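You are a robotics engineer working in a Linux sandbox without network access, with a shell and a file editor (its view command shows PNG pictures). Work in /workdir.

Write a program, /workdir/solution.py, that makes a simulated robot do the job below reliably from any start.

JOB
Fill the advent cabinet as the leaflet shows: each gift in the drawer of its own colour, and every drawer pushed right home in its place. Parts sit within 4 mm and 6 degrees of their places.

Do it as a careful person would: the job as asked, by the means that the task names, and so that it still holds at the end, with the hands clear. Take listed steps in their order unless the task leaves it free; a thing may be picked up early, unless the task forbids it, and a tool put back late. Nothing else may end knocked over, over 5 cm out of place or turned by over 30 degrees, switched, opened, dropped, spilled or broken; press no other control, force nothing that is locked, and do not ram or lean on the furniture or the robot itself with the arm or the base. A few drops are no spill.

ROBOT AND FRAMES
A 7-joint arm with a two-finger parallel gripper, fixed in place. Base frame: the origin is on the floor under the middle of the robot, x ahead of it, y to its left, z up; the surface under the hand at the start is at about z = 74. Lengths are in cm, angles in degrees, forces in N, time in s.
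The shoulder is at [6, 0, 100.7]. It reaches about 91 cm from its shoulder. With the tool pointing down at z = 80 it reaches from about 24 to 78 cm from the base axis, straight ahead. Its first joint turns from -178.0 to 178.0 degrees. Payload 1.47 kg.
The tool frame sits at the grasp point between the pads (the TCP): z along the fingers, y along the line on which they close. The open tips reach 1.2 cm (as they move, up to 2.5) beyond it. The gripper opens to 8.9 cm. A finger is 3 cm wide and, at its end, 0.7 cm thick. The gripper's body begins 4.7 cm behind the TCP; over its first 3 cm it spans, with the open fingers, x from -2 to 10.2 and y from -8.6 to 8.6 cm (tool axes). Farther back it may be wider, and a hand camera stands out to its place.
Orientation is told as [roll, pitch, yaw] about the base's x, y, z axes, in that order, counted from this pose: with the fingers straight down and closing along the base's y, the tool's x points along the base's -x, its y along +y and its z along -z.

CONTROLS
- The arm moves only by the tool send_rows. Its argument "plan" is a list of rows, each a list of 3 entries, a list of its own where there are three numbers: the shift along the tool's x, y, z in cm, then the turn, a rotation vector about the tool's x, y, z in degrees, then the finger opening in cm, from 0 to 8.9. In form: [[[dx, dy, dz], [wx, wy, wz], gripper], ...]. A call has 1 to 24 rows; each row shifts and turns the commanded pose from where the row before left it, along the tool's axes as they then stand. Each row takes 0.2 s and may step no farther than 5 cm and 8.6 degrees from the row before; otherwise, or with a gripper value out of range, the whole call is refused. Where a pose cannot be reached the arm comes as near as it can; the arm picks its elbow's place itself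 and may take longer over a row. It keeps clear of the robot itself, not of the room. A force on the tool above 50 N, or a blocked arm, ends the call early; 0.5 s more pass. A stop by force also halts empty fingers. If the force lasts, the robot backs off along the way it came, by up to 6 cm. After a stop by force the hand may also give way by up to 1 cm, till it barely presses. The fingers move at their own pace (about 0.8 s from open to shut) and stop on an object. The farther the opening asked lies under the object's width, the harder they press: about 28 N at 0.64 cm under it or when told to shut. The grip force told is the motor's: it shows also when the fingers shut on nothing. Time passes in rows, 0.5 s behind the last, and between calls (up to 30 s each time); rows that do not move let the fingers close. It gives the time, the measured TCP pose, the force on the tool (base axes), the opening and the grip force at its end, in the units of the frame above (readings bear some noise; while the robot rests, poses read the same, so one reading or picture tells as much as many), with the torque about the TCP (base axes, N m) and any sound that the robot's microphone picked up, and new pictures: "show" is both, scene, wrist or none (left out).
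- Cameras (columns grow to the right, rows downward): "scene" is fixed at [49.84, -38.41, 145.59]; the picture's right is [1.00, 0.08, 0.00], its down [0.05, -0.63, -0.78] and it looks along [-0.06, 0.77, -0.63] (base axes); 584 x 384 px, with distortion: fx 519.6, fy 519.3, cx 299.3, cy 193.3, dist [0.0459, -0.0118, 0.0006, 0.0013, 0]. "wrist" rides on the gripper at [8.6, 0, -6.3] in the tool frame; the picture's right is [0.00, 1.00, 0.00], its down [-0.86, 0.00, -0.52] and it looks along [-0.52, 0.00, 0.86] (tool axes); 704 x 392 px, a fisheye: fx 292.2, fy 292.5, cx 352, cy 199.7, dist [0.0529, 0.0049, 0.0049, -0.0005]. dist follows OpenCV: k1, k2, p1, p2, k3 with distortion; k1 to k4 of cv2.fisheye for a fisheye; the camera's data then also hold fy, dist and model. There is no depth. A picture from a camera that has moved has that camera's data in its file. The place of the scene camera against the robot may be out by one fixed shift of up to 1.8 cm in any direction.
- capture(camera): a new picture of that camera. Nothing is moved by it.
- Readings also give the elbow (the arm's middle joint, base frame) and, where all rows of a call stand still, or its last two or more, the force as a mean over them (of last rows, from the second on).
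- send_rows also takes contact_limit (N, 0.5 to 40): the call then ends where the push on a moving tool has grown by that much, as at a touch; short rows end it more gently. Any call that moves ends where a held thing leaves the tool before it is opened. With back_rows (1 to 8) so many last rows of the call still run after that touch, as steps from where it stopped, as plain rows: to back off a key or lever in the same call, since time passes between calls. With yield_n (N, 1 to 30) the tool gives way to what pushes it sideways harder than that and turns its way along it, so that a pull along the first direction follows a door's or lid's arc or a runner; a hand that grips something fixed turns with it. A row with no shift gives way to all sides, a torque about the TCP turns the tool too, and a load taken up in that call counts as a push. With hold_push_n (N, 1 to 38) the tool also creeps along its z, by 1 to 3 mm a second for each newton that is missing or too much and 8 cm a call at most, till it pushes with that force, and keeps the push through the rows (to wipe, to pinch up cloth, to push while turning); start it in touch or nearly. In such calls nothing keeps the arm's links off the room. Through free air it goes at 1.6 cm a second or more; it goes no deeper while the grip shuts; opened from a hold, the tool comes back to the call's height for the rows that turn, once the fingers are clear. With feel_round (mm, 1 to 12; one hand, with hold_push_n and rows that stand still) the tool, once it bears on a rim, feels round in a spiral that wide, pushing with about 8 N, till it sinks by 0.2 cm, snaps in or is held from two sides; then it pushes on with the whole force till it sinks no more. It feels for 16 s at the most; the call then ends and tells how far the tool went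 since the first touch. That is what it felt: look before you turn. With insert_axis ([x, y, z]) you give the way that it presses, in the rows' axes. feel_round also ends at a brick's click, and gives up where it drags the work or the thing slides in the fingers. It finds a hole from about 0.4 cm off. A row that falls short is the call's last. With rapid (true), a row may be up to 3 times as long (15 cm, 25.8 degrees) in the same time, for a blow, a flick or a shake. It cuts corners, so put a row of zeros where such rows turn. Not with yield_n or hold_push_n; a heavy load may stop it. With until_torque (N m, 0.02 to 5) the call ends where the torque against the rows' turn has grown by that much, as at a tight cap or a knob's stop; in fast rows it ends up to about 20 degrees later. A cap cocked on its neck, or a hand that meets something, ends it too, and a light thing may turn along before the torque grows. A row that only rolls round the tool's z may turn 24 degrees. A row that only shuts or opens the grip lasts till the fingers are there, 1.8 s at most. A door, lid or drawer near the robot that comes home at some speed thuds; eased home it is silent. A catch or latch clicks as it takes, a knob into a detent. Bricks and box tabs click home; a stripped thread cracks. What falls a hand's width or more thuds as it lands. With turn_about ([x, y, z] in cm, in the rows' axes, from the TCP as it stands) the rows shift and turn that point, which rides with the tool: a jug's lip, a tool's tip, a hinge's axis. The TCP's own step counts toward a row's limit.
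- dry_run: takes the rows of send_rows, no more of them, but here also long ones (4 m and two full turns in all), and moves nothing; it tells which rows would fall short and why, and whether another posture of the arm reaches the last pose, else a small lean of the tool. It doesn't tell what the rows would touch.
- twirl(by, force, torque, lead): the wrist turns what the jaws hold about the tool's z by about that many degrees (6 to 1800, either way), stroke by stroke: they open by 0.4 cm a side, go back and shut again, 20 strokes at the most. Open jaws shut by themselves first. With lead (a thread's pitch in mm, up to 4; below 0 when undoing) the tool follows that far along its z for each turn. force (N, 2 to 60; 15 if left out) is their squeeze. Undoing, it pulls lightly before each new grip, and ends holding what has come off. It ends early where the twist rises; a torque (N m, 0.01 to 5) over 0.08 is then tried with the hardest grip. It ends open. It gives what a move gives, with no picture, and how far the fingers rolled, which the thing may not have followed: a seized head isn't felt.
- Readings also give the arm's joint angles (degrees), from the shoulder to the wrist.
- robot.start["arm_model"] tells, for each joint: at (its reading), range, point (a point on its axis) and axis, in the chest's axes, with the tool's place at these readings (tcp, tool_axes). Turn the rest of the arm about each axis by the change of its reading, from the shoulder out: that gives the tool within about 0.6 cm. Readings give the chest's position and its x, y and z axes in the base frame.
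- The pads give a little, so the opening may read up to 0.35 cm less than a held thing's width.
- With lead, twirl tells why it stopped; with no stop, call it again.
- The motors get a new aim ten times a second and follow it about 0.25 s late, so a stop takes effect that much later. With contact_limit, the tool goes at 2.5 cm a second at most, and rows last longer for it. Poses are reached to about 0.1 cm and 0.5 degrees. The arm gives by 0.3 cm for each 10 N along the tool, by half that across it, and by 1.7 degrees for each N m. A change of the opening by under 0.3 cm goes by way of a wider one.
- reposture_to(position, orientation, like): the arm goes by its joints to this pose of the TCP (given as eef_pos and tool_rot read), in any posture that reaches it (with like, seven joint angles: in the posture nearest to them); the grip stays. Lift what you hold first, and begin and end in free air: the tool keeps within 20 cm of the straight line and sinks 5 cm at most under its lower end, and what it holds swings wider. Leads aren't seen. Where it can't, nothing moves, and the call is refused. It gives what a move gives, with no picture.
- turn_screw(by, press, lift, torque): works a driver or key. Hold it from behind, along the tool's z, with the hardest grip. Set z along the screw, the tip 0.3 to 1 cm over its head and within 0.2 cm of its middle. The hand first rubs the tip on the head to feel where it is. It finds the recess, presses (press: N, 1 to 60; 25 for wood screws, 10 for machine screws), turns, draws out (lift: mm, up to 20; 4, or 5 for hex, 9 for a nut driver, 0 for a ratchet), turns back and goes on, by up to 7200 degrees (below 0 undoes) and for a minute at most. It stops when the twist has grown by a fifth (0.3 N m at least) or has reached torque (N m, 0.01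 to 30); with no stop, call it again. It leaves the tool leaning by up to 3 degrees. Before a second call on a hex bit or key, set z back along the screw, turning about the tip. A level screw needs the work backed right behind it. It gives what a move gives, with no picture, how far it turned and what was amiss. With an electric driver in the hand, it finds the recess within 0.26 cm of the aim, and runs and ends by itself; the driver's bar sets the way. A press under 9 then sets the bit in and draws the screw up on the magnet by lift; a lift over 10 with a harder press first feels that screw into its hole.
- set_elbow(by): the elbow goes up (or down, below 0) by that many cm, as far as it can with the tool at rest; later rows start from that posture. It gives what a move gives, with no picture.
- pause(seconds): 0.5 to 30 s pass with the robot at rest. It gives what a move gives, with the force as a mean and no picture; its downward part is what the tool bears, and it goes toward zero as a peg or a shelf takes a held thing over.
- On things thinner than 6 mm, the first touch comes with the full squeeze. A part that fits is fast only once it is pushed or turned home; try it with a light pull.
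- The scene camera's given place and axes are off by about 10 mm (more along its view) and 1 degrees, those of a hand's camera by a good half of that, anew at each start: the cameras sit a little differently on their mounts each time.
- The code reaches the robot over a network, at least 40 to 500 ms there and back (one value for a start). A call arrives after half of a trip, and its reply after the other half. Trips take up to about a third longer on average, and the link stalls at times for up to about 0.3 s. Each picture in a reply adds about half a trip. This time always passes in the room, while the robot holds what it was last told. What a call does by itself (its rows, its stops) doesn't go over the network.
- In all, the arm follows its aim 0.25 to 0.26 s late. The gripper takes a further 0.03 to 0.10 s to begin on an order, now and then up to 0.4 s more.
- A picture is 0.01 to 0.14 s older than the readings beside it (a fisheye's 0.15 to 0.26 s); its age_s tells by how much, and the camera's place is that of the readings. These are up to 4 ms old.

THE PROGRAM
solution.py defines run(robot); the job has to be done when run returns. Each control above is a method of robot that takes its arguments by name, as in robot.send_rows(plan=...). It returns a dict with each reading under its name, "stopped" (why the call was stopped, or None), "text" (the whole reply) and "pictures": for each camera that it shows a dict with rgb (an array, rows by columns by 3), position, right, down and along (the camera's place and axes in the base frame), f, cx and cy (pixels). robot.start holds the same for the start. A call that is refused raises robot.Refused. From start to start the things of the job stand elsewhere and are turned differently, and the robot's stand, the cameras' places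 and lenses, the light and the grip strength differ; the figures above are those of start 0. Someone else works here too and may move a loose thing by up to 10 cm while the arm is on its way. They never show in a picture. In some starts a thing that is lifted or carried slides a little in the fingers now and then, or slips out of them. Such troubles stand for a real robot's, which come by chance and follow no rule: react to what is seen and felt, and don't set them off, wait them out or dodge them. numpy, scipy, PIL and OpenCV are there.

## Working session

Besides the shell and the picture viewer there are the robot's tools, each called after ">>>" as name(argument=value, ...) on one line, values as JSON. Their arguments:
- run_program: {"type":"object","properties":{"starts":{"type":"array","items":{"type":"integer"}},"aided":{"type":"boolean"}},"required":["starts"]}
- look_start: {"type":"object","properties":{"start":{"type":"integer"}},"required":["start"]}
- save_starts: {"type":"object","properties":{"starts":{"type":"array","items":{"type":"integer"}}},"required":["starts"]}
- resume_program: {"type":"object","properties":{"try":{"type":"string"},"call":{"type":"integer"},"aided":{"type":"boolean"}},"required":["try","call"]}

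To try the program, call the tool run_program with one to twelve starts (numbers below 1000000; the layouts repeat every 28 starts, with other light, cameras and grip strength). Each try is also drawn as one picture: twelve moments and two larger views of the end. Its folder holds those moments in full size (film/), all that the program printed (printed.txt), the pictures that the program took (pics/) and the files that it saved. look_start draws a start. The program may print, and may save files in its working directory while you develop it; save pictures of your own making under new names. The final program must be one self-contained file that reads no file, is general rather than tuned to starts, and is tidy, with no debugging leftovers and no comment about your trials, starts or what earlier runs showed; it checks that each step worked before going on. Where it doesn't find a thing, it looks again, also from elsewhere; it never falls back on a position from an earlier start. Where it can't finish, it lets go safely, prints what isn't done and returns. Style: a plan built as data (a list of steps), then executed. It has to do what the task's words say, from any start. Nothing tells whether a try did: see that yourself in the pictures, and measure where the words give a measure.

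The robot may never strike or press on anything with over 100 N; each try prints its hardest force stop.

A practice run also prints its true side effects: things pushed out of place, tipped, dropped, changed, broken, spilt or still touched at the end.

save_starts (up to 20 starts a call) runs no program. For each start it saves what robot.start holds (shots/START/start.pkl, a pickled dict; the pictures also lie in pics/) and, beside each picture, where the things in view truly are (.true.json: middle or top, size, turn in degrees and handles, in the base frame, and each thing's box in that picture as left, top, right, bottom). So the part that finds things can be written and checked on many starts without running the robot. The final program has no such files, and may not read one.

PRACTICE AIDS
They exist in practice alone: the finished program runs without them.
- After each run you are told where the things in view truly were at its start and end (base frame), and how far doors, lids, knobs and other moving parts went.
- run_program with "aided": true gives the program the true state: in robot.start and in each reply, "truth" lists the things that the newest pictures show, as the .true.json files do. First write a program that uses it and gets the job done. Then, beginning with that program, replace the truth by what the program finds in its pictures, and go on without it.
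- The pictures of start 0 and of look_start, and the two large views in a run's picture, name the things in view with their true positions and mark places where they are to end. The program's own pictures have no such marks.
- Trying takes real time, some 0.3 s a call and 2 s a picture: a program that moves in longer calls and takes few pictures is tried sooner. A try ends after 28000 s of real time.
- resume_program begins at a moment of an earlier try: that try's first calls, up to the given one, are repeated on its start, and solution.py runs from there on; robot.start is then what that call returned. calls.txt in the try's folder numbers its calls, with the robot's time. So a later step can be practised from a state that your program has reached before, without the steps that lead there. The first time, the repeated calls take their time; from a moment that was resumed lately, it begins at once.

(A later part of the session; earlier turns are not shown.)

```bash
cd /workdir; cat src/h_job.py
```

```text
# ---------------------------------------------------------------- handling things

# Where the hand looks over the table from: radius, bearing, height, pitch and spin.
LOOKOUTS = [(43, 50, 103, 38, 0), (47, 88, 103, 31, 0), (67, 80, 106, 22, 0), (70, 54, 106, 20, 0),
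            (68, 26, 106, 24, 0), (46, 10, 103, 35, 0), (46, 55, 103, 25, -100)]
FURTHER_LOOKOUTS = [(42, -25, 103, 25, 0), (66, -5, 106, 25, 0), (40, 30, 104, 0, 0), (40, 75, 104, 0, 0),
                    (64, 100, 106, 25, 0), (50, 100, 103, 25, 0)]

# Sideways and upward shifts tried, one after the other, where a drawer meets the rim of its cell.
NUDGES = [(0, 0), (0, 0.12), (0, -0.12), (0.15, 0), (-0.15, 0), (0, 0.25), (0, -0.22)]


class Setback(Exception):
    """Something didn't go as planned; the hand is free to move, and the step can be tried again."""


class Handler:
    """Looks for things, picks them up and puts them down."""

    def __init__(self, robot):
        self.arm, self.kinematics = Arm(robot), Kinematics(robot.start)
        self.world = World(self.arm)
        self.planner = Planner(self.kinematics, self.world)
        self.load = self.grip = self.aim = None
        self.given_up = set()

    # ---- moving

    def move(self, poses, pace=4.0, swing=8.4, **options):
        """Follow the poses. Gives False if something stopped the arm; a lost load is a setback."""
        world = self.world
        contents = [gift for gift in world.gifts.values() if self.load and gift.holder is self.load]
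        if contents:
            pace, swing = min(pace, 1.6), min(swing, 2.6)
        arrived = self.arm.follow(poses, pace, swing, **options)
        has_left = "left the tool" in (self.arm.reading["stopped"] or "")
        if self.load and (has_left or self.arm.opening < 0.5 * self.grip.width):
            lost, self.load = self.load, None
            for thing in (*contents, lost):
                thing.lose()
            # A gift that may have ended in its drawer is looked for there before the whole table is searched.
            self.given_up.update(contents, [lost] if lost in world.gifts.values() and self.is_over_drawer(lost) else [])
            self.arm.set_grip(self.grip.opening)
            raise Setback(f"the {lost.name} slipped out of the fingers")
        return arrived

    def is_over_drawer(self, gift):
        drawer = self.world.drawers[gift.colour]
        return drawer.pose is not None and np.linalg.norm(drawer.place - gift.lost_at[-1]) < 15

    def check_weight(self):
        """Let the cabinet go where it has slid down in the fingers and stands again."""
        cabinet = self.world.cabinet
        if self.load is cabinet:
            self.arm.rest(4)
            if -self.arm.reading["wrist_force"][2] < CABINET_WEIGHT / 2:
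                self.let_go(self.grip.opening)
                self.move([above(self.arm.pose)], 2)
                cabinet.lose()
                raise Setback("the cabinet has slid down in the fingers")

    def check_load(self, view, limit):
        slid, turned = self.world.follow_load(self.load, view)
        if slid > limit or turned > 10:
            raise Setback(f"the {self.load.name} has slid in the fingers")

    def way_to(self, goal, opening):
        """A free way to a pose. Fingers that have far to go close before it, or open after it."""
        widths = (self.grip.width,) if self.load else (opening, self.arm.opening)
        return self.planner.route(goal, min(max(widths), min(widths) + 1), self.load)

    def travel(self, goal, opening=None):
        """Go to a pose by a free way; empty fingers take the opening."""
        arm = self.arm
        if not self.load and self.twist(arm.pose) > 70 and gap(arm.pose, goal) > 10:
            self.straighten()
        legs = self.way_to(goal, opening)
        if legs is None:
            raise Setback("there is no free way")
        if not self.load and opening < arm.opening - 1:
            arm.set_grip(opening)
        elif not self.load and opening < arm.opening + 1:
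            arm.grip = opening
        # A leg's last pose comes twice, so that the corner isn't cut.
        starts = [arm.pose] + [leg[-1] for leg in legs]
        way = [T for start, leg in zip(starts, legs) if max(apart(start, leg[-1])) > 0.3 for T in (*leg, leg[-1])]
        arrived = self.move(way[:-1], **({"contact_limit": 4} if self.load is self.world.cabinet else {}))
        self.check_weight()
        if not arrived:
            reached = np.argmin([gap(T, arm.pose) for T in way])
            self.move([starts[0], *way[:reached]][::-1])
            if self.load is not self.world.cabinet:
                self.straighten()
            raise Setback("the arm was stopped on its way")
        if not self.load:
            if arm.grip != opening:
                arm.set_grip(opening)
            self.straighten()
            if apart(arm.pose, goal)[0] > 1:
                self.move([goal])

    def twist(self, T):
        """How far elbow and wrist are from their plain posture for a pose."""
        plain = self.kinematics.posture(T)
        return 0 if plain is None else np.abs(plain - self.arm.joints)[[2, 4]].max()

    def straighten(self):
        """Bring elbow and wrist back to their plain posture where they have wandered off; higher up if need be."""
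        arm, here = self.arm, self.arm.pose
        for T, worth_it in ((here, 30), (shifted(here, Z * max(0, 102 - here[2, 3])), 70)):
            if self.twist(T) < worth_it:
                return
            plain = self.kinematics.posture(T)
            if plain[5] > 15:
                if T is not here:
                    self.move([T])
                swing = [self.kinematics.forward(joints)[0] for joints in np.linspace(arm.joints, plain, 9)[1:-1]]
                if all(self.planner.is_clear(P, arm.opening, self.planner.obstacles(), 4 if self.load else 1.5)
                       for P in swing) and arm.reposture(T, plain):
                    return

    def feel_down(self, T, limit=4.0):
        """Come down to a pose, the last of it slowly. Gives how far over it something stopped the hand."""
        self.move(line(self.arm.pose, above(T, 0.8), 0.5) + line(above(T, 0.8), T, 0.17), contact_limit=limit)
        return self.arm.pose[2, 3] - T[2, 3]

    # ---- looking

    def look(self):
        """Take a picture and bring the world up to date with it; a part that has gone from sight is a setback."""
        view = self.world.picture()
        missing = self.world.missing()
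        self.world.review(view)
        for thing in self.world.missing():
            if thing not in missing:
                raise Setback(f"the {thing.name} is no longer where it was")
            if thing.colour:
                self.world.find(thing, [view])
        return view

    def lookout(self, radius, bearing, z, pitch, spin):
        return pose(self.kinematics.cartesian(radius, bearing, z), hand(bearing + spin, pitch))

    def views_from(self, lookouts):
        """Pictures from those of the lookouts that the hand can get to."""
        for goal in itertools.starmap(self.lookout, lookouts):
            if self.way_to(goal, WIDE_OPEN):
                self.travel(goal, WIDE_OPEN)
                yield self.world.picture()

    def travel_to_one_of(self, goals, opening):
        self.travel(next((goal for goal in goals if self.way_to(goal, opening)), goals[0]), opening)

    def lookouts_over(self, place):
        radius, bearing = self.kinematics.polar(place)
        return [(np.clip(radius - 6, 42, 66), bearing, 99, 25, 0), (np.clip(radius, 44, 68), bearing - 12, 102, 10, 40)]

    def survey(self):
        """Look over the whole table, learn the camera's place and find all things."""
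        world, first = self.world, self.lookout(*LOOKOUTS[0])
        if not self.way_to(first, WIDE_OPEN) or abs(self.arm.joints[6]) > 150:
            self.arm.reposture(first, self.kinematics.posture(first))
        views = list(self.views_from(LOOKOUTS))
        if not world.find(world.board, views):
            views += self.views_from(FURTHER_LOOKOUTS)
            if not world.find(world.board, views):
                raise Setback("the board isn't to be seen")
        world.calibrate([world.board], views, [10, 7, 4, 3])
        for thing in world.missing():
            world.find(thing, views)
        level = [d for d in world.drawers.values() if d.pose is not None and self.planner.is_flat(d)]
        world.calibrate([world.board, *level], views, [4, 3, 3])
        if world.cabinet.pose is not None:
            fit([world.cabinet], views, world.known(), [4, 3, 3])
        self.search()

    def search(self):
        """Look for what is missing: first round the place where it was lost, then from all the lookouts."""
        world = self.world
        wanted = [t for t in world.missing() if t not in self.given_up]
        near = [at for t in wanted[:2] if t.lost_at for at in self.lookouts_over(t.lost_at[-1])[::-1]]
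        views = []
        for view in self.views_from(near + LOOKOUTS + FURTHER_LOOKOUTS if wanted else []):
            views.append(view)
            world.review(view)
            for thing in world.missing():
                if thing.colour or len(views) > 1:
                    any(world.find(thing, some) for some in (views, [view])[:len(views)])
            if set(world.missing()) <= self.given_up:
                return
        self.given_up.update(world.missing())

    def locate(self, thing):
        """Make sure that a thing's place is known, by a new search if need be."""
        if thing.pose is None:
            self.given_up.discard(thing)
            del thing.lost_at[:-1]
            self.search()
        if thing.pose is None:
            raise Setback(f"the {thing.name} isn't to be seen")

    def inspect(self, thing):
        """Look closely at the thing under the hand; from two sides where one view may mislead."""
        views = [self.look()]
        if thing is self.world.cabinet:
            self.world.follow_cabinet(views[0])
        else:
            at_edge = abs(board_margin(self.world.board, thing.place)) < thing.shape.high[1] + 0.3
            if at_edge or thing.is_base_up or not is_level(thing):
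                here = self.arm.pose
                asides = [shifted(here @ pose(by), Z * 2) for by in ((0, 6.5, 0), (0, -6.5, 0), (-5, 0, 0))]
                self.travel_to_one_of(asides + [here], self.arm.grip)
                views.append(self.look())
            if not self.world.find(thing, views):
                thing.lose()
        if thing.pose is None:
            raise Setback(f"the {thing.name} is no longer where it was")
        return views[0]

    # ---- gripping

    def reach_for(self, thing, choose):
        """Bring the hand over a thing and look at it, till the move that choose() gives can start from there."""
        move = choose()
        for _ in range(4):
            if move is None:
                break
            self.aim = thing.pose @ move.grip.pose
            self.travel(above(self.aim), move.grip.opening)
            place = thing.place
            view = self.inspect(thing)
            move = choose()
            if move and np.linalg.norm(thing.place - place) < 1.5:
                return move, view
        raise Setback(f"the {thing.name} can't be gripped as it lies")

    def pick(self, thing, grip):
        T = self.aim = thing.pose @ grip.pose
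        distance, angle = apart(self.arm.pose, above(T))
        if distance > 1 or angle > 6 or abs(grip.opening - self.arm.grip) > 0.05:
            self.travel(above(T), grip.opening)
        else:
            self.move([above(T)])
        if self.feel_down(T) > 0.45:
            self.move([above(T)], 2)
            raise Setback(f"the fingers met something on their way to the {thing.name}")
        self.arm.settle(T, 0.17)
        self.arm.set_grip(0)
        if not -0.35 < self.arm.opening - grip.width < 0.3 or self.arm.opening < 0.15:
            self.arm.set_grip(max(grip.opening, self.arm.opening + 0.6))
            self.move([above(T)], 2)
            raise Setback(f"the fingers didn't close squarely on the {thing.name}")
        # The pads centre the thing and square it up; along them it stays where it was.
        offset = inverse(self.arm.pose) @ thing.pose
        square = inverse(grip.pose)
        offset[1, 3], offset[:3, :3] = square[1, 3], align(offset[:3, :3] @ grip.pose[:3, 1], Y) @ offset[:3, :3]
        thing.put(self.arm.pose @ offset, self.arm)
        self.load, self.grip, self.aim = thing, grip, None
        self.move([shifted(self.arm.pose, Z * LIFT)], 0.6)
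        self.check_weight()

    def let_go(self, opening, holder=None):
        thing, T = self.load, self.load.pose
        self.arm.set_grip(opening)
        thing.put(T, holder)
        self.load = None

    def set_down(self, target, wary=True):
        """Carry the load to a pose on the board and leave it there; if wary, not where it touches down too early."""
        thing, heavy = self.load, self.load is self.world.cabinet
        T = self.aim = target @ inverse(thing.offset)
        self.travel(above(T, LIFT if heavy else LIFT + 2))
        if self.feel_down(shifted(T, -0.1 * Z), 9.0 if heavy else 3.0) > 1.2 and wary and not heavy:
            self.move([above(T)], 1)
            raise Setback(f"the {thing.name} touched down too early")
        self.aim = None
        self.let_go(self.grip.opening)
        thing.put(standing(thing.shape, target[:3, 3], levelled(thing.at(target)), BOARD_Z))
        self.move([above(T)], 2)

    def carry(self, thing, choose):
        """Make the move that choose() gives."""
        move, _ = self.reach_for(thing, choose)
        self.pick(thing, move.grip)
        self.set_down(move.target)

    def relocate(self, part, keep_clear=(), patience=2):
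        """Move a part to a handier spot; whatever keeps the hand from it goes first."""
        if self.planner.relocation(part, keep_clear) is None and patience:
            things, hands = self.planner.in_the_way(part)
            for other in things:
                if other is self.world.cabinet:
                    self.move_cabinet([part])
                elif other.colour and other.holder is None:
                    self.relocate(other, [*keep_clear, *hands], patience - 1)
        self.carry(part, lambda: self.planner.relocation(part, keep_clear))

    def make_ready(self, part):
        for _ in range(4):
            self.locate(part)
            if self.planner.is_ready(part, self.planner.obstacles([part])):
                return
            self.relocate(part)
        raise Setback(f"the {part.name} won't stand where it can be used")

    def move_cabinet(self, stuck):
        """Lift the cabinet by its gable and stand it on the board, facing the robot and clear of the stuck parts."""
        cabinet = self.world.cabinet
        move, crowd = self.planner.cabinet_move(stuck)
        if move is None:
            raise Setback("there is no spot for the cabinet")
< truncated lines 312-350 >
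            if self.load.shape is DRAWER:
                world.follow_load(self.load, view)
            self.put_load_down()
        for view in self.views_from(self.lookouts_over(self.arm.pose[:3, 3])[:1]):
            world.review(view)
            for part in world.missing():
                if part.colour:
                    world.find(part, [view])
        self.search()

    def withdraw(self):
        """Let go of anything still held, on whatever lies below, and lift the hand clear."""
        if self.load:
            self.load.put(self.load.pose, self.arm)
            self.arm.follow([shifted(self.arm.pose, Z * (TABLE_Z - self.load.bottom))], 0.4, contact_limit=8)
            self.let_go(self.arm.opening + 1)
            self.arm.follow([above(self.arm.pose)], 2)
        self.arm.follow([above(self.arm.pose, max(2, 98 - self.arm.pose[2, 3]))], 0.5, contact_limit=8)


# ---------------------------------------------------------------- the steps of the job

class Job(Handler):
    """Each step has an action, and a test of whether it is done."""

    def __init__(self, robot):
        super().__init__(robot)
        self.homes = {colour: cell(column, row) for colour, _, column, row in LEAFLET_STEPS}
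        self.stand, self.centred, self.checked = None, set(), False

    def is_surveyed(self):
        return self.world.board.pose is not None and self.world.cabinet.pose is not None

    def cabinet_stands(self):
        now = self.world.cabinet.pose
        return now is not None and self.stand is not None and max(apart(now, self.stand)) < 2

    def is_packed(self, colour):
        return self.world.gifts[colour].is_packed

    def is_centred(self, colour):
        return colour in self.centred

    def is_slid_in(self, colour):
        return self.world.drawers[colour].holder is self.world.cabinet

    def standing_out(self, colour):
        return self.homes[colour][1, 3] - self.world.drawers[colour].offset[1, 3]

    def is_home(self, colour):
        return self.is_slid_in(colour) and self.standing_out(colour) < 0.22

    def is_checked(self):
        return self.checked

    def grip_choice(self, part, grips):
        """Gives a function that picks the best usable one of the grips."""
        def choose():
            usable = self.planner.usable_grips(part, grips) if self.planner.is_flat(part) else ()
            return next((Move(grip, None) for grip in usable), None)

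        return choose

    def stand_cabinet(self):
        """See to it that the cabinet stands where its cells can be reached, and shuts no part in."""
        cabinet = self.world.cabinet
        self.locate(cabinet)
        stuck = self.planner.shut_in(cabinet)
        if stuck or not self.planner.is_workable(cabinet.pose):
            self.move_cabinet(stuck)
        if self.planner.is_workable(cabinet.pose):
            self.stand = cabinet.pose

    def look_into(self, colour):
        """Look straight down into a drawer for its gift. One that doesn't stand where it was put counts as dropped."""
        drawer, gift = self.world.drawers[colour], self.world.gifts[colour]
        self.make_ready(drawer)
        _, view = self.reach_for(drawer, self.grip_choice(drawer, front_grips()[:1]))
        if not self.world.follow_gift(colour, view) and gift.is_packed:
            gift.lose()
            self.given_up.add(gift)
            raise Setback(f"the {gift.name} doesn't stand in its drawer")

    def feel_into(self, drawer, gift):
        """Whether the shut fingertips meet something of a gift's size in a drawer."""
        self.make_ready(drawer)
        move, _ = self.reach_for(drawer, self.grip_choice(drawer, touch_grips(gift)))
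        T = shifted(drawer.pose @ move.grip.pose, -0.6 * Z)
        self.travel(above(T, 3), 0)
        is_empty = self.move([T], 0.17, contact_limit=2.5)
        self.move([above(T, 3), above(T)], 1.5)
        return not is_empty

    def tip_out(self, drawer):
        """Empty a drawer with its rim just over the board, and put it back. Gives the place where it was emptied."""
        planner, grips = self.planner, pouring_grips()

        def can_be_taken(there, obstacles):
            return planner.has_grip(there, grips, obstacles)

        if not can_be_taken(drawer, None):
            self.carry(drawer, lambda: planner.move_to_spot(drawer, Z, can_be_taken))
        pouring = planner.pouring(drawer, grips[0])
        if pouring is None:
            raise Setback(f"there is no spot to empty the {drawer.name}")
        for part in pouring.crowd:
            self.relocate(part, pouring.room)
        move, _ = self.reach_for(drawer, self.grip_choice(drawer, grips))
        start = drawer.pose
        self.pick(drawer, move.grip)
        self.travel(pouring.way[0])
        self.move(pouring.way, 0.6, 2.6, contact_limit=6)
        self.move([shifted(T, Z * 4) for T in pouring.way[:0:-1]], 0.6, 4)
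        self.set_down(start)
        return pouring.landing

    def retrieve(self, gift):
        """Find a dropped gift. If it isn't on the table, feel for it in the drawers nearby and tip it out."""
        def distance(drawer):
            nearest = min((np.linalg.norm(drawer.place - lost) for lost in gift.lost_at), default=0)
            return nearest - 8 * (drawer.colour == gift.colour)

        self.given_up.discard(gift)
        self.search()
        if gift.pose is None:
            empty = [d for d in self.world.loose() if d.shape is DRAWER and not self.is_packed(d.colour)]
            for drawer in sorted((d for d in empty if distance(d) < 25), key=distance):
                if self.feel_into(drawer, gift):
                    gift.lost_at.append(self.tip_out(drawer))
                    break

    def pack(self, colour):
        """Put a gift into the middle of its drawer. One that is missing may stand there already."""
        drawer, gift = self.world.drawers[colour], self.world.gifts[colour]
        self.centred.discard(colour)
        if gift.pose is None:
            self.look_into(colour)
            if gift.is_packed:
                return
            self.retrieve(gift)
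        self.make_ready(drawer)
        self.make_ready(gift)
        move, _ = self.reach_for(gift, self.grip_choice(gift, top_grips(gift)))
        self.pick(gift, move.grip)
        drops = [Grip(T, move.grip.width, move.grip.width + 0.9) for T in drop_poses()]
        drop, view = self.reach_for(drawer, self.grip_choice(drawer, drops))
        self.check_load(view, 0.33)
        T = drawer.pose @ pose(Y * GIFT_BACK) @ drop.grip.pose
        T = T @ pose((-0.7 * gift.offset[0, 3], -np.clip(gift.offset[1, 3], -0.18, 0.18), 0))
        self.move([above(T), shifted(T, Z * 3)], 2)
        self.arm.settle(shifted(T, Z * 3), 0.15)
        if self.feel_down(T, 3.0) > 0.4:
            self.move([above(T)], 2)
            raise Setback(f"the {gift.name} met the rim of its drawer")
        self.let_go(self.arm.opening + 0.5)
        gift.put(drawer.pose @ seat(gift), drawer)
        self.move([shifted(T, Z), above(T)], 1.5)

    def off_seat(self, colour):
        """How far and by what angle a packed gift is from where it should be."""
        offset = self.world.gifts[colour].offset
        return np.hypot(offset[0, 3], offset[1, 3] - GIFT_BACK), abs(heading(offset[:3, 0]))

    def centre(self, colour):
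        """See where a gift has come to rest in its drawer, and draw it to the middle with the shut fingertips."""
        drawer, gift = self.world.drawers[colour], self.world.gifts[colour]
        for _ in range(0 if self.is_slid_in(colour) else 4):
            self.look_into(colour)
            distance, angle = self.off_seat(colour)
            if distance < 0.19 and angle < 3.2:
                self.centred.add(colour)
                return
            grip = next(self.planner.usable_grips(drawer, touch_grips(gift)), None)
            if grip is None:
                self.relocate(drawer)
                continue
            x, y, yaw = *gift.offset[:2, 3], np.clip(heading(gift.offset[:3, 0]), -14, 14)
            start = pose((x / 2, (y - GIFT_BACK) / 2, 0), turn(Z, yaw / 2))
            end = seat(gift, y=GIFT_BACK) @ inverse(seat(gift, x, y, yaw)) @ start
            start, end = (drawer.pose @ T @ grip.pose for T in (start, end))
            self.travel(above(start, 3), 0)
            height = self.feel_down(shifted(start, -0.6 * Z), 2.5) - 0.6
            if abs(height) < 0.4:
                self.move([shifted(end, Z * height)], 0.12, swing=2, hold_push_n=3)
            self.move([above(self.arm.pose, 2), above(end)], 1.5)

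    def slide_in(self, colour):
        """Take a filled drawer by its front and slide it well into its cell."""
        world, planner, drawer, home = self.world, self.planner, self.world.drawers[colour], self.homes[colour]
        grip = front_grips()[0]
        lane = planner.lane(world.cabinet.pose, home)
        sweep = [planner.hand_at(T, 5.8) for T in lane] + [drawer.at(T @ inverse(grip.pose)) for T in lane[:4]]
        for part in planner.touched(sweep, [t for t in world.loose() if t is not drawer], 0.6):
            self.relocate(part, sweep)
        self.look_into(colour)
        self.pick(drawer, grip)
        self.check_load(self.look(), 0.7)
        self.travel(lane[1])
        for nudge in NUDGES:
            if self.try_cell(drawer, home @ pose((nudge[0], 0, nudge[1]))):
                break
        else:
            raise Setback(f"the {drawer.name} won't go into its cell")
        depth = (inverse(world.cabinet.pose @ home) @ drawer.pose)[1, 3]
        self.let_go(self.arm.opening + 0.8, world.cabinet)
        drawer.offset = home @ pose(Y * depth)
        self.move([world.cabinet.pose @ home @ push_pose(1 - depth)], 1.5)

    def try_cell(self, drawer, home):
        """Take aim and slide the held drawer in. Gives False, with the hand back, if it meets the cell's rim."""
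        world, start = self.world, self.arm.pose
        view = self.look()
        world.follow_cabinet(view)
        if world.cabinet.pose is None:
            raise Setback("the cabinet is no longer where it was")
        self.check_load(view, 0.7)
        if self.is_centred(drawer.colour) and world.follow_gift(drawer.colour, view):
            distance, angle = self.off_seat(drawer.colour)
            if distance > 0.29 or angle > 4.8:
                self.centred.discard(drawer.colour)
                raise Setback(f"the {drawer.colour} gift has slid in its drawer")

        def at(distance):
            return world.cabinet.pose @ home @ before_cell(distance) @ inverse(drawer.offset)

        def depth():
            return -(inverse(drawer.pose) @ world.cabinet.pose @ home @ before_cell(0))[1, 3]

        self.move([at(1.5), at(0.5)], 0.7)
        self.arm.settle(at(0.5), 0.1)
        self.move([at(-0.6)], 0.14, contact_limit=3)
        if depth() < 0.35:
            self.move([at(1), start], 1)
            return False
        for _ in range(4):
            if self.move([at(-SLIDE_IN)], 0.25, contact_limit=3.5) or depth() > SLIDE_IN - 0.15:
                break
        if depth() < SLIDE_IN - 0.6:
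            self.move([at(1), start], 0.5)
            return False
        return True

    def push_home(self, colour):
        """Ease a drawer home with the fingertips on both sides of its knob, and see that it is."""
        world, drawer = self.world, self.world.drawers[colour]

        def at(short):
            return world.cabinet.pose @ self.homes[colour] @ push_pose(short)

        ready = at(self.standing_out(colour) + 1)
        if apart(self.arm.pose, ready)[0] > 1:
            self.travel(at(7), 2.1)
        self.arm.set_grip(2.1)
        self.move([ready], 1)
        self.arm.settle(ready, 0.17)
        self.move([at(0.6)], 0.35, contact_limit=5)
        self.move([at(-0.2)], 0.08, contact_limit=2.5)
        drawer.offset = self.homes[colour]
        self.move([at(2), at(7)], 2)
        self.see_drawers([colour])

    def see_drawers(self, colours):
        view = self.look()
        self.world.follow_cabinet(view)
        if self.world.cabinet.pose is None:
            raise Setback("the cabinet is no longer where it was")
        for drawer in [self.world.drawers[c] for c in colours]:
            if not self.world.follow_drawer(drawer, view):
                drawer.lose()
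                raise Setback(f"the {drawer.name} isn't in its cell")

    def check(self):
        """Look at the cabinet's front once more, half by half."""
        for columns in ((0, 1), (2, 3)):
            middle = self.world.cabinet.pose @ cell(np.mean(columns), 1)
            self.travel_to_one_of([middle @ push_pose(short) for short in (9, 7, 5)], WIDE_OPEN)
            self.see_drawers([c for c, _, column, _ in LEAFLET_STEPS if column in columns and self.is_slid_in(c)])
        self.checked = True


# ---------------------------------------------------------------- the plan

Step = namedtuple("Step", "text action test arguments needs")
TRIES = 8


def make_plan():
    """The steps in the leaflet's order. A step can begin once the steps that it needs are done."""
    survey = Step("find the things", Job.survey, Job.is_surveyed, (), ())
    cabinet = Step("stand the cabinet on the board", Job.stand_cabinet, Job.cabinet_stands, (), (survey,))
    plan = [survey, cabinet]
    for colour, _, _, _ in LEAFLET_STEPS:
        pack = Step(f"put the {colour} gift into its drawer", Job.pack, Job.is_packed, (colour,), (survey,))
        centre = Step(f"centre the {colour} gift", Job.centre, Job.is_centred, (colour,), (pack,))
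        slide = Step(f"slide the {colour} drawer into its cell", Job.slide_in, Job.is_slid_in, (colour,), (cabinet, pack))
        push = Step(f"push the {colour} drawer home", Job.push_home, Job.is_home, (colour,), (cabinet, slide))
        plan += [pack, centre, slide, push]
    return plan + [Step("check the cabinet", Job.check, Job.is_checked, (), (cabinet,))]


def run(robot):
    job, plan, tries = Job(robot), make_plan(), Counter()

    def is_done(step):
        return step.test(job, *step.arguments)

    def next_step():
        """The first step that is open; one that a later mishap has undone comes up again."""
        return next((s for s in plan if tries[s] < TRIES and all(map(is_done, s.needs)) and not is_done(s)), None)

    upset = False
    while step := next_step():
        tries[step] += 1
        try:
            if upset:
                job.regroup()
                upset = False
            if not is_done(step):
                print(step.text)
                step.action(job, *step.arguments)
        except Exception as trouble:
            # A setback, a refused call or anything unforeseen: the hand is freed and the table looked over again.
            print(f"  {trouble}")
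            upset = True
    job.withdraw()
    undone = [step.text for step in plan if not is_done(step)]
    print("Not done: " + "; ".join(undone) if undone else "The cabinet is filled.")
```

```bash
cd /workdir; sed -n 305,356p src/h_job.py; cat src/a_geometry.py
```

```text
    def move_cabinet(self, stuck):
        """Lift the cabinet by its gable and stand it on the board, facing the robot and clear of the stuck parts."""
        cabinet = self.world.cabinet
        move, crowd = self.planner.cabinet_move(stuck)
        if move is None:
            raise Setback("there is no spot for the cabinet")
        room = Thing("room", CABINET_ROOM, T=move.target)
        for part in crowd:
            self.relocate(part, [room], 1)
        self.carry(cabinet, lambda: move)
        self.see_cabinet()

    def see_cabinet(self):
        """Look at the cabinet's front from a little way off."""
        cabinet = self.world.cabinet
        self.travel_to_one_of([cabinet.pose @ pose((0, -back, z), hand(90, pitch))
                               for back, z, pitch in ((9, 19, 45), (8, 19, 30), (6, 20, 15))], WIDE_OPEN)
        self.world.follow_cabinet(self.look())
        if cabinet.pose is None:
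            raise Setback("the cabinet is no longer where it was")

    def put_load_down(self):
        """Leave what is held at a free spot, the same way up."""
        load, planner = self.load, self.planner
        grip = self.grip._replace(pose=inverse(load.offset))
        if load is self.world.cabinet:
            move, _ = planner.cabinet_move(self.world.loose(), grip)
        else:
            move = (planner.move_to_spot(load, upward_axis(load), planner.is_ready, held_by=grip)
                    or planner.move_to_spot(load, upward_axis(load), anywhere, held_by=grip))
        if move is None:
            raise Setback(f"there is no spot for the {load.name}")
        self.set_down(move.target, wary=False)

    def regroup(self):
        """After a setback: put down what is held, look round the hand's place, and find what is missing."""
        world = self.world
        if world.board.pose is None:
            return
        if self.aim is not None:
            self.planner.failures.append(self.aim)
            self.aim = None
        if self.load:
            view = world.picture()
            world.review(view)
            if self.load.shape is DRAWER:
                world.follow_load(self.load, view)
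            self.put_load_down()
        for view in self.views_from(self.lookouts_over(self.arm.pose[:3, 3])[:1]):
            world.review(view)
            for part in world.missing():
"""Fill the advent cabinet: each gift into the drawer of its colour, each drawer home in its cell.

Lengths are in cm and angles in degrees. Poses are 4 x 4 matrices in the base frame.
"""
import itertools
from collections import Counter, namedtuple
from functools import lru_cache

import cv2
import numpy as np
from scipy.linalg import block_diag
from scipy.spatial import ConvexHull
from scipy.spatial.transform import Rotation

# ---------------------------------------------------------------- poses

X, Y, Z = np.eye(3)
inverse = np.linalg.inv


def unit(v):
    return v / (np.linalg.norm(v, axis=-1, keepdims=True) + 1e-12)


def turn(axis, angle):
    """The rotation matrix about a unit axis."""
    x, y, z = axis
    k = np.array([[0, -z, y], [z, 0, -x], [-y, x, 0]])
    a = np.radians(angle)
    return np.eye(3) + np.sin(a) * k + (1 - np.cos(a)) * k @ k


def rotvec(R):
    return Rotation.from_matrix(R).as_rotvec(degrees=True)


def from_rotvec(w):
    return turn(unit(np.asarray(w, float)), np.linalg.norm(w))


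def align(a, b):
    """The least rotation that takes the unit vector a to b."""
    axis = np.cross(a, b)
    return turn(unit(axis if np.linalg.norm(axis) > 1e-6 else np.cross(a, (1, 2, 0))), angle_between(a, b))


def angle_between(a, b):
    return np.degrees(np.arccos(np.clip(a @ b, -1, 1)))


def heading(v):
    return np.degrees(np.arctan2(v[1], v[0]))


def wrap(angle):
    return (angle + 180) % 360 - 180


def pose(t=(0, 0, 0), R=np.eye(3)):
    T = np.eye(4)
    T[:3, :3], T[:3, 3] = R, t
    return T


def apply(T, points):
    return np.asarray(points, float) @ T[:3, :3].T + T[:3, 3]


def shifted(T, by):
    return pose(T[:3, 3] + by, T[:3, :3])


def apart(A, B):
    """The distance and the angle between two poses."""
    return np.linalg.norm(A[:3, 3] - B[:3, 3]), np.linalg.norm(rotvec(A[:3, :3].T @ B[:3, :3]))


def gap(A, B):
    """One measure of how far apart two poses are, in which five degrees count as a centimetre."""
    return np.dot(apart(A, B), (1, 0.2))


# ---------------------------------------------------------------- shapes

PAINT, KNOB = "paint", "wood"


class Solid:
    """A convex body. Its finish is PAINT where it has the colour of the part that it belongs to."""

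    def __init__(self, corners, finish=None):
        self.corners, self.finish, self.painted = np.array(corners, float), finish, finish == PAINT
        planes = ConvexHull(self.corners).equations
        self.planes = planes[np.unique(planes.round(4) + 0.0, axis=0, return_index=True)[1]]

    def distance(self, points):
        """At most the distance of points from the body; below zero inside."""
        return (points @ self.planes[:, :3].T + self.planes[:, 3]).max(-1)

    def entry(self, origin, points):
        """The fraction of the way from origin to each point at which the ray enters; inf if never."""
        slope = (points - origin) @ self.planes[:, :3].T + 1e-12
        at = -(self.planes[:, :3] @ origin + self.planes[:, 3]) / slope
        enter = np.where(slope < 0, at, -np.inf).max(1)
        leave = np.where(slope > 0, at, np.inf).min(1)
        return np.where((enter < leave) & (leave > 0), enter, np.inf)

    def edges(self, spacing):
        """Points along the edges, as rows of: place, direction, the normals of the two faces."""
        on = np.abs(self.corners @ self.planes[:, :3].T + self.planes[:, 3]) < 1e-4
        rows = []
        for i, j in itertools.combinations(range(len(self.planes)), 2):
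            ends = self.corners[on[:, i] & on[:, j]]
            if len(ends) == 2:
                along = ends[1] - ends[0]
                n = max(1, round(np.linalg.norm(along) / spacing))
                rows += [[ends[0] + along * (k + 0.5) / n, unit(along), self.planes[i, :3], self.planes[j, :3]]
                         for k in range(n)]
        return np.array(rows)


def box(x, y, z, finish=None):
    return Solid(list(itertools.product(x, y, z)), finish)


def cylinder(diameter, span, finish=None, axis=Z, centre=(0, 0, 0)):
    ring = [turn(Z, a) @ X * diameter * 0.505 for a in np.arange(0, 360, 22.5)]
    return Solid([align(Z, axis) @ (p + Z * h) + centre for p in ring for h in span], finish)


class Shape:
    """Solids joined into one body, with points on those edges that can show in a picture.

    Edges within the solid called recess border on hollows, which look darker than their frame.
    """

    def __init__(self, solids, spacing, recess=None):
        self.solids = solids
        self.painted = any(s.painted for s in solids)
        self.corners = np.vstack([s.corners for s in solids])
        self.body_corners = np.vstack([s.corners for s in solids if s.finish != KNOB])
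        self.planes = np.vstack([s.planes for s in solids])
        self.firsts = np.cumsum([0] + [len(s.planes) for s in solids[:-1]])
        self.hull = Solid(self.corners)
        self.outline = np.vstack([self.corners, self.hull.edges(2.0)[:, 0]])
        self.low, self.high = self.corners.min(0), self.corners.max(0)
        self.radius = np.linalg.norm(self.corners, axis=1).max()
        edges, painted = [], []
        for solid in solids:
            e = solid.edges(spacing)
            buried = np.zeros(len(e), bool)
            for side in (e[:, 2] - e[:, 3], e[:, 3] - e[:, 2]):
                buried |= self.distance(e[:, 0] + 0.02 * unit(side)) < 0
            edges.append(e[~buried])
            painted += [solid.painted] * (~buried).sum()
        self.edges, self.edge_painted = np.vstack(edges), np.array(painted)
        self.points = np.vstack([self.corners, self.edges[:, 0]])
        self.edge_recessed = recess.distance(self.edges[:, 0]) < 0 if recess else np.zeros(len(painted), bool)

    def distance(self, points):
        heights = points @ self.planes[:, :3].T + self.planes[:, 3]
        return np.maximum.reduceat(heights, self.firsts, axis=1).min(1)

    def entries(self, origin, points):
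        return np.array([s.entry(origin, points) for s in self.solids])


def is_near(first, second, margin):
    """Whether two things cut into each other or leave less than about this gap."""
    if np.linalg.norm(first.place - second.place) < first.shape.radius + second.shape.radius + margin:
        for a, b in ((first, second), (second, first)):
            points = apply(inverse(a.pose) @ b.pose, b.shape.points)
            points = points[((points > a.shape.low - margin) & (points < a.shape.high + margin)).all(1)]
            if len(points) and a.shape.distance(points).min() < margin:
                return True
    return False
```

```bash
cd /workdir; cat src/b_kit.py src/b2_hand.py src/f_world.py
```

```text
# ---------------------------------------------------------------- the kit and its surroundings

TABLE_Z = 74.0
BOARD_SIZE = (62.0, 30.0, 0.9)
BOARD_Z = TABLE_Z + BOARD_SIZE[2]

# A drawer's origin is the middle of its box; its knob points along -y.
DRAWER_SIZE = np.array([4.8, 5.6, 3.6])
DRAWER_WALL, DRAWER_FLOOR = 0.3, 0.4
KNOB_LENGTH, KNOB_DIAMETER, KNOB_Z = 1.8, 1.3, -0.7

# The cabinet's origin is under the middle of its front; y points into the cells.
CELL_PITCH = (5.34, 4.25)
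PANEL, OUTER_PANEL = 0.3, 0.4
PLINTH = (23.4, 7.9, 3.0)
PLINTH_LIP = 0.15
LOW_FLOOR = 3.55
BODY_HALF_WIDTH = 2 * CELL_PITCH[0] - PANEL / 2 + OUTER_PANEL
BODY_TOP, BODY_DEPTH = 11.9, 6.1
HOME_DEPTH = 0.15
CABINET_WEIGHT = 6.0   # N
GABLE_THICKNESS, EAVES, GABLE_TOP = 0.4, 12.65, 17.1


def both(half):
    return -half, half


def drawer_shape():
    w, d, h = DRAWER_SIZE / 2
    t = DRAWER_WALL
    wall = [(w - t, -d), (w, -d), (w, d - 0.4), (w - 0.11, d), (w - t, d)]
    sides = [Solid([(side * x, y, z) for x, y in wall for z in both(h)], PAINT) for side in (-1, 1)]
    return Shape(sides + [box(both(w), (-d, t - d), both(h), PAINT),
                          box(both(w - 0.11), (d - t, d), (-h, h - 0.25), PAINT),
                          box(both(w - t), both(d), (-h, DRAWER_FLOOR - h), PAINT),
                          cylinder(0.8, (d, d + 0.6), KNOB, -Y, Z * KNOB_Z),
                          cylinder(KNOB_DIAMETER, (d + 0.6, d + KNOB_LENGTH), KNOB, -Y, Z * KNOB_Z)], 0.61)


def cabinet_shape():
    w, deep, high = BODY_HALF_WIDTH, (0, BODY_DEPTH), (PLINTH[2], BODY_TOP)
    shelf = LOW_FLOOR + CELL_PITCH[1]
    uprights = [(-w, OUTER_PANEL - w), (w - OUTER_PANEL, w)] + [np.add(both(PANEL / 2), i * CELL_PITCH[0])
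                                                                for i in (-1, 0, 1)]
    shelves = [(PLINTH[2] - 0.01, LOW_FLOOR), (shelf - PANEL, shelf), (BODY_TOP - PANEL, BODY_TOP)]
    gable = [(-w, BODY_TOP), (w, BODY_TOP), (-w, EAVES), (w, EAVES), (0, GABLE_TOP)]
    solids = [box(both(PLINTH[0] / 2), (-PLINTH_LIP, PLINTH[1] - PLINTH_LIP), (0, PLINTH[2])),
              box(both(w), (BODY_DEPTH - OUTER_PANEL, BODY_DEPTH), high),
              Solid([(x, y, z) for x, z in gable for y in (BODY_DEPTH - GABLE_THICKNESS, BODY_DEPTH)])]
    solids += [box(x, deep, high) for x in uprights] + [box(both(w), deep, z) for z in shelves]
    return Shape(solids, 1.03, box(both(w - 0.2), (-0.05, 1), (LOW_FLOOR - 0.1, BODY_TOP - 0.15)))


DRAWER = drawer_shape()
CABINET = cabinet_shape()
TABLE = Shape([box(both(200), both(200), (-10, 0))], 400)
BOARD = Shape([box(both(BOARD_SIZE[0] / 2), both(BOARD_SIZE[1] / 2), (0, BOARD_SIZE[2]))], 2.0)
LEAFLET = Shape([Solid([(x, y + t, z) for x in both(21) for y, z in ((0, 0.3), (14.8, 25.9)) for t in (0, 0.3)])], 2.0)
REEL = Shape([cylinder(2.6, (0.7, 0.9), PAINT), cylinder(2.2, both(0.7), PAINT), cylinder(2.6, (-0.9, -0.7), PAINT)], 0.4)
POT = Shape([cylinder(2.5, (-0.4, 1.0), PAINT), cylinder(2.4, (-1.0, -0.4), "white")], 0.4)
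CUBE = Shape([box(both(1.2), both(1.2), (-0.3, 0.9), PAINT), box(both(1.15), both(1.15), (-0.9, -0.3), "black")], 0.35)
PARCEL = Shape([box(both(1.25), both(1.1), both(0.9), PAINT), box(both(1.26), both(0.22), both(0.91), "white"),
                box(both(0.22), both(1.11), both(0.91), "white")], 0.35)

# The leaflet's steps in their order: colour, gift, column from the left, row from the bottom.
LEAFLET_STEPS = [("red", REEL, 0, 1), ("green", CUBE, 1, 1), ("yellow", POT, 2, 1), ("blue", PARCEL, 3, 1),
                 ("pink", CUBE, 0, 0), ("teal", POT, 1, 0), ("orange", PARCEL, 2, 0), ("purple", REEL, 3, 0)]

# Each colour's region of (hue, saturation in per cent), after white balance.
PAINTS = {"red": [(-9, 105), (12, 105), (12.5, 55), (14, 36), (5, 38), (-2, 56)],
          "orange": [(12, 105), (29, 105), (29, 55), (25, 42), (14, 40), (12.5, 55)],
          "yellow": [(38, 105), (72, 105), (72, 45), (48, 45), (42, 55), (38, 68)],
          "green": [(76, 105), (138, 105), (138, 24), (76, 28)],
          "teal": [(144, 105), (197, 105), (197, 24), (144, 24)],
          "blue": [(203, 105), (246, 105), (246, 22), (203, 22)],
          "purple": [(250, 105), (315, 105), (315, 17), (250, 17)],
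          "pink": [(-35, 80), (-6, 80), (-2, 56), (5, 38), (7, 15), (-35, 15)],
          "wood": [(28, 80), (38, 68), (42, 55), (48, 45), (48, 18), (22, 18), (29, 55)]}
# Overexposure pales colours and shifts their hues.
GLARING_PAINTS = {**PAINTS,
                  "orange": [(12, 105), (37, 105), (36, 50), (33, 36), (14, 36)],
                  "yellow": [(39, 105), (74, 105), (74, 33), (62, 34), (52, 41), (44, 50), (39, 62)],
                  "purple": [(250, 105), (312, 105), (308, 14), (250, 14)],
                  "pink": [(-48, 80), (-6, 80), (-2, 56), (5, 38), (7, 10), (-52, 8)],
                  "wood": [(36, 50), (44, 50), (52, 41), (62, 34), (70, 14), (30, 14)]}

# The ways a part can lie: which of its axes is up, and the turn after which it looks the same again.
RESTS = {DRAWER: [(Z, 180), (X, 180), (-Y, 180)],
         REEL: [(Z, 1), (Y, 180)],
         POT: [(Z, 1), (Y, 360), (-Z, 1)],
         CUBE: [(Z, 90), (Y, 360), (-Z, 90)],
         PARCEL: [(Z, 180), (Y, 180), (X, 180)]}


class Thing:
    """A shape at a pose. While it has a holder (a drawer, the cabinet or the hand), it moves along with that."""

    def __init__(self, name, shape, colour=None, T=None):
        self.name, self.shape, self.colour = name, shape, colour
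        self.paint = "glossy pink" if (colour, shape) == ("pink", CUBE) else colour
        self.holder, self.offset, self.lost_at = None, T, []

    @property
    def pose(self):
        if self.holder is None:
            return self.offset
        return None if self.holder.pose is None else self.holder.pose @ self.offset

    @pose.setter
    def pose(self, T):
        self.offset = T if self.holder is None else inverse(self.holder.pose) @ T

    @property
    def place(self):
        return self.pose[:3, 3]

    @property
    def tilt(self):
        return angle_between(self.pose[:3, 2], Z)

    @property
    def bottom(self):
        return apply(self.pose, self.shape.corners)[:, 2].min()

    @property
    def is_base_up(self):
        return self.shape in (POT, CUBE) and self.tilt > 135

    @property
    def is_packed(self):
        return getattr(self.holder, "shape", None) is DRAWER

    def at(self, T, holder=None):
        """A copy at another pose."""
        copy = Thing(self.name, self.shape, self.colour)
        copy.put(T, holder)
        return copy

    def put(self, T, holder=None):
        self.holder = holder
        self.pose = T

    def lose(self):
        """Mark the thing as missing, and add its place to those where it has been lost."""
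        if self.pose is not None:
            self.lost_at.append(self.place)
        self.put(None)


def standing(shape, place, R, floor):
    """The pose in which a shape, turned by R, stands on a floor."""
    return pose((*place[:2], floor - (shape.corners @ R[2]).min()), R)


def seat(gift, x=0.0, y=0.0, yaw=0.0):
    """The pose of a gift that stands in a drawer, in the drawer's frame."""
    return standing(gift.shape, (x, y), turn(Z, yaw), DRAWER_FLOOR - DRAWER_SIZE[2] / 2)


def cell(column, row):
    """The pose of a drawer that is home, in the cabinet's frame."""
    return pose(((column - 1.5) * CELL_PITCH[0], DRAWER_SIZE[1] / 2 + HOME_DEPTH,
                 LOW_FLOOR + row * CELL_PITCH[1] + DRAWER_SIZE[2] / 2))


# ---------------------------------------------------------------- the hand's shape

WIDE_OPEN = 8.9
FINGER_HALF_WIDTH, TIP_LENGTH = 1.5, 0.75


def tip_reach(opening):
    """How far the fingertips stand beyond the TCP: they swing on 5.5 cm links."""
    return np.sqrt(5.5 ** 2 - (opening / 2 - 0.9) ** 2) - 3.0


def finger_solids(opening):
    tip, pad, w = tip_reach(opening), opening / 2, FINGER_HALF_WIDTH
    end = [(0, 0), (0.7, 0), (0.7, TIP_LENGTH), (0, TIP_LENGTH)]
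    blade = [(0, TIP_LENGTH), (1.5, TIP_LENGTH), (1.5, 4.2), (0, 4.2)]
    bulge = 6.0 - 0.19 * opening
    knuckle = [(0, 4.2), (1.6, 3.9), (bulge, 2.6 + 0.85 * bulge), (bulge, 9), (0, 9)]
    return [Solid([(x, side * (pad + y), tip - z) for x in both(w) for y, z in outline])
            for side in (-1, 1) for outline in (end, blade, knuckle)]


@lru_cache(None)
def hand_shape(opening):
    """The fingers, the gripper's body with its connector, the camera on its strut, and the wrist."""
    strut = [(x, y, z) for y in both(2.0) for x, z in ((6.8, -4.6), (10.3, -4.6), (10.3, -9), (6, -17), (3, -17))]
    body = [box(both(2.2), both(6), (-7.8, -4.7)), box(both(3.9), both(6.2), (-17, -7.7)),
            box((-6.8, -3.8), both(2.5), (-15.5, -9.5)), Solid(strut), box(both(5), both(5.5), (-30, -16.9))]
    return Shape(finger_solids(opening) + body, 1.1)


# ---------------------------------------------------------------- what is where

class World:
    """The things on the table, as far as the pictures have shown them. A thing without a pose is missing."""

    def __init__(self, arm):
        self.arm, self.camera = arm, Camera()
        self.table = Thing("table", TABLE, T=pose(Z * TABLE_Z))
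        self.board, self.leaflet = Thing("board", BOARD), Thing("leaflet", LEAFLET)
        self.cabinet = Thing("cabinet", CABINET)
        self.drawers = {c: Thing(f"{c} drawer", DRAWER, c) for c, _, _, _ in LEAFLET_STEPS}
        self.gifts = {c: Thing(f"{c} gift", shape, c) for c, shape, _, _ in LEAFLET_STEPS}
        self.parts = [*self.drawers.values(), *self.gifts.values()]
        self.things = [self.board, self.cabinet, self.leaflet, *self.parts]

    def known(self):
        """The things found, but for the board that lies under them."""
        return [t for t in self.things[1:] if t.pose is not None]

    def besides(self, thing):
        """The things found, but for this one and what it holds."""
        return [t for t in self.known() if t is not thing and t.holder is not thing and not t.is_packed]

    def missing(self):
        return [t for t in self.things if t.offset is None]

    def loose(self):
        return [t for t in self.parts if t.holder is None and t.pose is not None]

    def picture(self):
        self.arm.rest(show="wrist")
        return View(self.arm.reading["pictures"]["wrist"], self.camera, self.arm.pose, self.arm.opening)

    def calibrate(self, things, views, reaches):
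        """Learn the camera's place from things that are known to stand flat."""
        fit(things, views, self.known(), reaches, [FLAT] * len(things), self.camera)
        for view in views:
            view.mask_fingers()

    def find(self, thing, views):
        """Search the views for a thing; it gets a pose only if they show it well."""
        others = self.besides(thing)
        if thing is self.board:
            poses = likely_poses(BOARD, views, [], TABLE_Z, range(0, 180, 3), 1)
            score, T = best_fit(thing, poses, views, [], FLAT)
            found = score > 0.25
        elif thing is self.leaflet:
            facing = heading(self.board.place) - 90 + np.arange(-60, 61, 3)
            poses = likely_poses(LEAFLET, views, [t for t in others if t is self.cabinet], TABLE_Z, facing, 3)
            score, T = best_fit(thing, poses, views, others, FLAT)
            found = score > 0.4
        elif thing is self.cabinet:
            poses = likely_poses(CABINET, views, [], BOARD_Z, range(0, 360, 3), 2)
            poses += [T @ pose(Y * (PLINTH[1] - 2 * PLINTH_LIP), turn(Z, 180)) for T in poses]
            score, T = best_fit(thing, poses, views, others, ANY_WAY)
            found = score > 0.68
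        else:
            return self.find_part(thing, views)
        thing.pose = T if found else None
        return found

    def find_part(self, part, views):
        """Work out how a loose part lies: where its colour shows best or, on less evidence, where it was."""
        others, options = self.besides(part), []
        blob, fill = find_blob(part, views, others)
        places = [blob] if fill > (0.4 if part.shape is DRAWER else 0.08) else []
        if part.pose is not None and not (places and np.linalg.norm(blob - part.place[:2]) < 0.5):
            places.append(part.place)
        for place in places:
            guess = part.at(pose((*place[:2], BOARD_Z + 1)))
            remoteness = {v: np.linalg.norm(v.eye - guess.place) / (overlap(guess, [v], others).seen + 1e-3) for v in views}
            best = sorted(views, key=remoteness.get)[:4]
            score, T = find_rest(part, place, best, others, self.board)
            is_new = part.pose is None or np.linalg.norm(T[:3, 3] - part.place) > 2.5
            boxed = any(t.shape is DRAWER and DRAWER.hull.distance(apply(inverse(t.pose), T[:3, 3])) < -0.5 for t in others)
            # A patch of its colour beyond the table's edge can pass for the part, and vanishes as the hand comes near.
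            mirage = is_new and sum(np.linalg.norm(T[:3, 3] - lost) < 2.5 for lost in part.lost_at) > 1
            shows = score > 0.4 + 0.1 * is_new and overlap(part.at(T), best, others).seen > 0.5 + 0.25 * is_new
            if shows and not boxed and not mirage:
                options.append((score - 0.1 * is_new, T, best))
        if options:
            _, T, best = max(options, key=lambda o: o[0])
            orient = {DRAWER: orient_drawer, REEL: orient_gift, PARCEL: orient_gift}.get(part.shape)
            part.put(orient(part.at(T), best, others, part.pose) if orient else T)
        return bool(options)

    def review(self, view):
        """Search a view for the parts that it doesn't show as expected; those that aren't in it are missing."""
        for part in self.loose():
            if np.linalg.norm(part.place - view.eye) < 45 and not part.is_base_up:
                cover, _, _, seen = overlap(part, [view], self.besides(part))
                if seen > 0.8 and cover < (0.5 if part.shape is DRAWER else 0.25):
                    if not self.find(part, [view]) and cover < 0.15:
                        part.lose()

    def follow_cabinet(self, view):
        """Correct the cabinet's place from a near view; it is missing if the view doesn't show it there."""
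        cabinet = self.cabinet
        fit([cabinet], [view], self.known(), [14, 8, 5, 3, 3], [FLAT])
        if edge_support(cabinet, [view], self.known(), tolerance=2) < 0.55:
            cabinet.lose()

    def follow_load(self, load, view):
        """Find how a held part sits in the fingers. Gives how far it has slid, and by what angle it has turned."""
        before, closing, others = load.pose, self.arm.pose[:3, 1], self.besides(load)
        ray = unit(load.place - view.eye)
        twists = [[*closing, 0, 0, 0], [*np.cross(closing, ray), 0, 0, 0]]
        if load.shape is DRAWER:
            twists += [[*ray, 0, 0, 0], [0, 0, 0, *closing]]

        def fitted(sunk):
            part = load.at(shifted(before, -Z * sunk))
            fit([part], [view], others, [16, 10], [np.transpose(twists[:2])])
            fit([part], [view], others, [8, 5, 3, 3], [np.transpose(twists)])
            if apart(part.pose, before)[1] < 6:
                # Seen from above, so small a turn can't be told from rounded edges.
                part.pose = pose(part.place, before[:3, :3])
                fit([part], [view], others, [4, 3], [np.transpose(twists[:3])])
            return likeness(part, [view], others) + 0.03 * (sunk == 0), part.pose

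        load.pose = max(map(fitted, (0, 1, 2) if load.shape is DRAWER else (0,)), key=lambda o: o[0])[1]
        return np.linalg.norm(np.cross(load.place - before[:3, 3], closing)), apart(load.pose, before)[1]

    def follow_gift(self, colour, view):
        """Find a gift in its drawer. Gives False if the view doesn't show it upright there."""
        gift, drawer = self.gifts[colour], self.drawers[colour]
        T, score = find_seat(gift, drawer, view)
        stands = score > 0.65 and top_mark(gift.shape, drawer.pose @ T @ pose(Z * gift.shape.high[2]), view) >= 0
        if stands:
            gift.put(drawer.pose @ T, drawer)
        return stands

    def follow_drawer(self, drawer, view):
        """Find how far out of its cell a drawer stands. Gives False if the view doesn't show it there."""
        along = np.r_[self.cabinet.pose[:3, 1], 0, 0, 0][:, None]
        fit([drawer], [view], self.besides(drawer), [14, 8, 4, 3], [along])
        return overlap(drawer, [view], self.besides(drawer)).cover > 0.5
```

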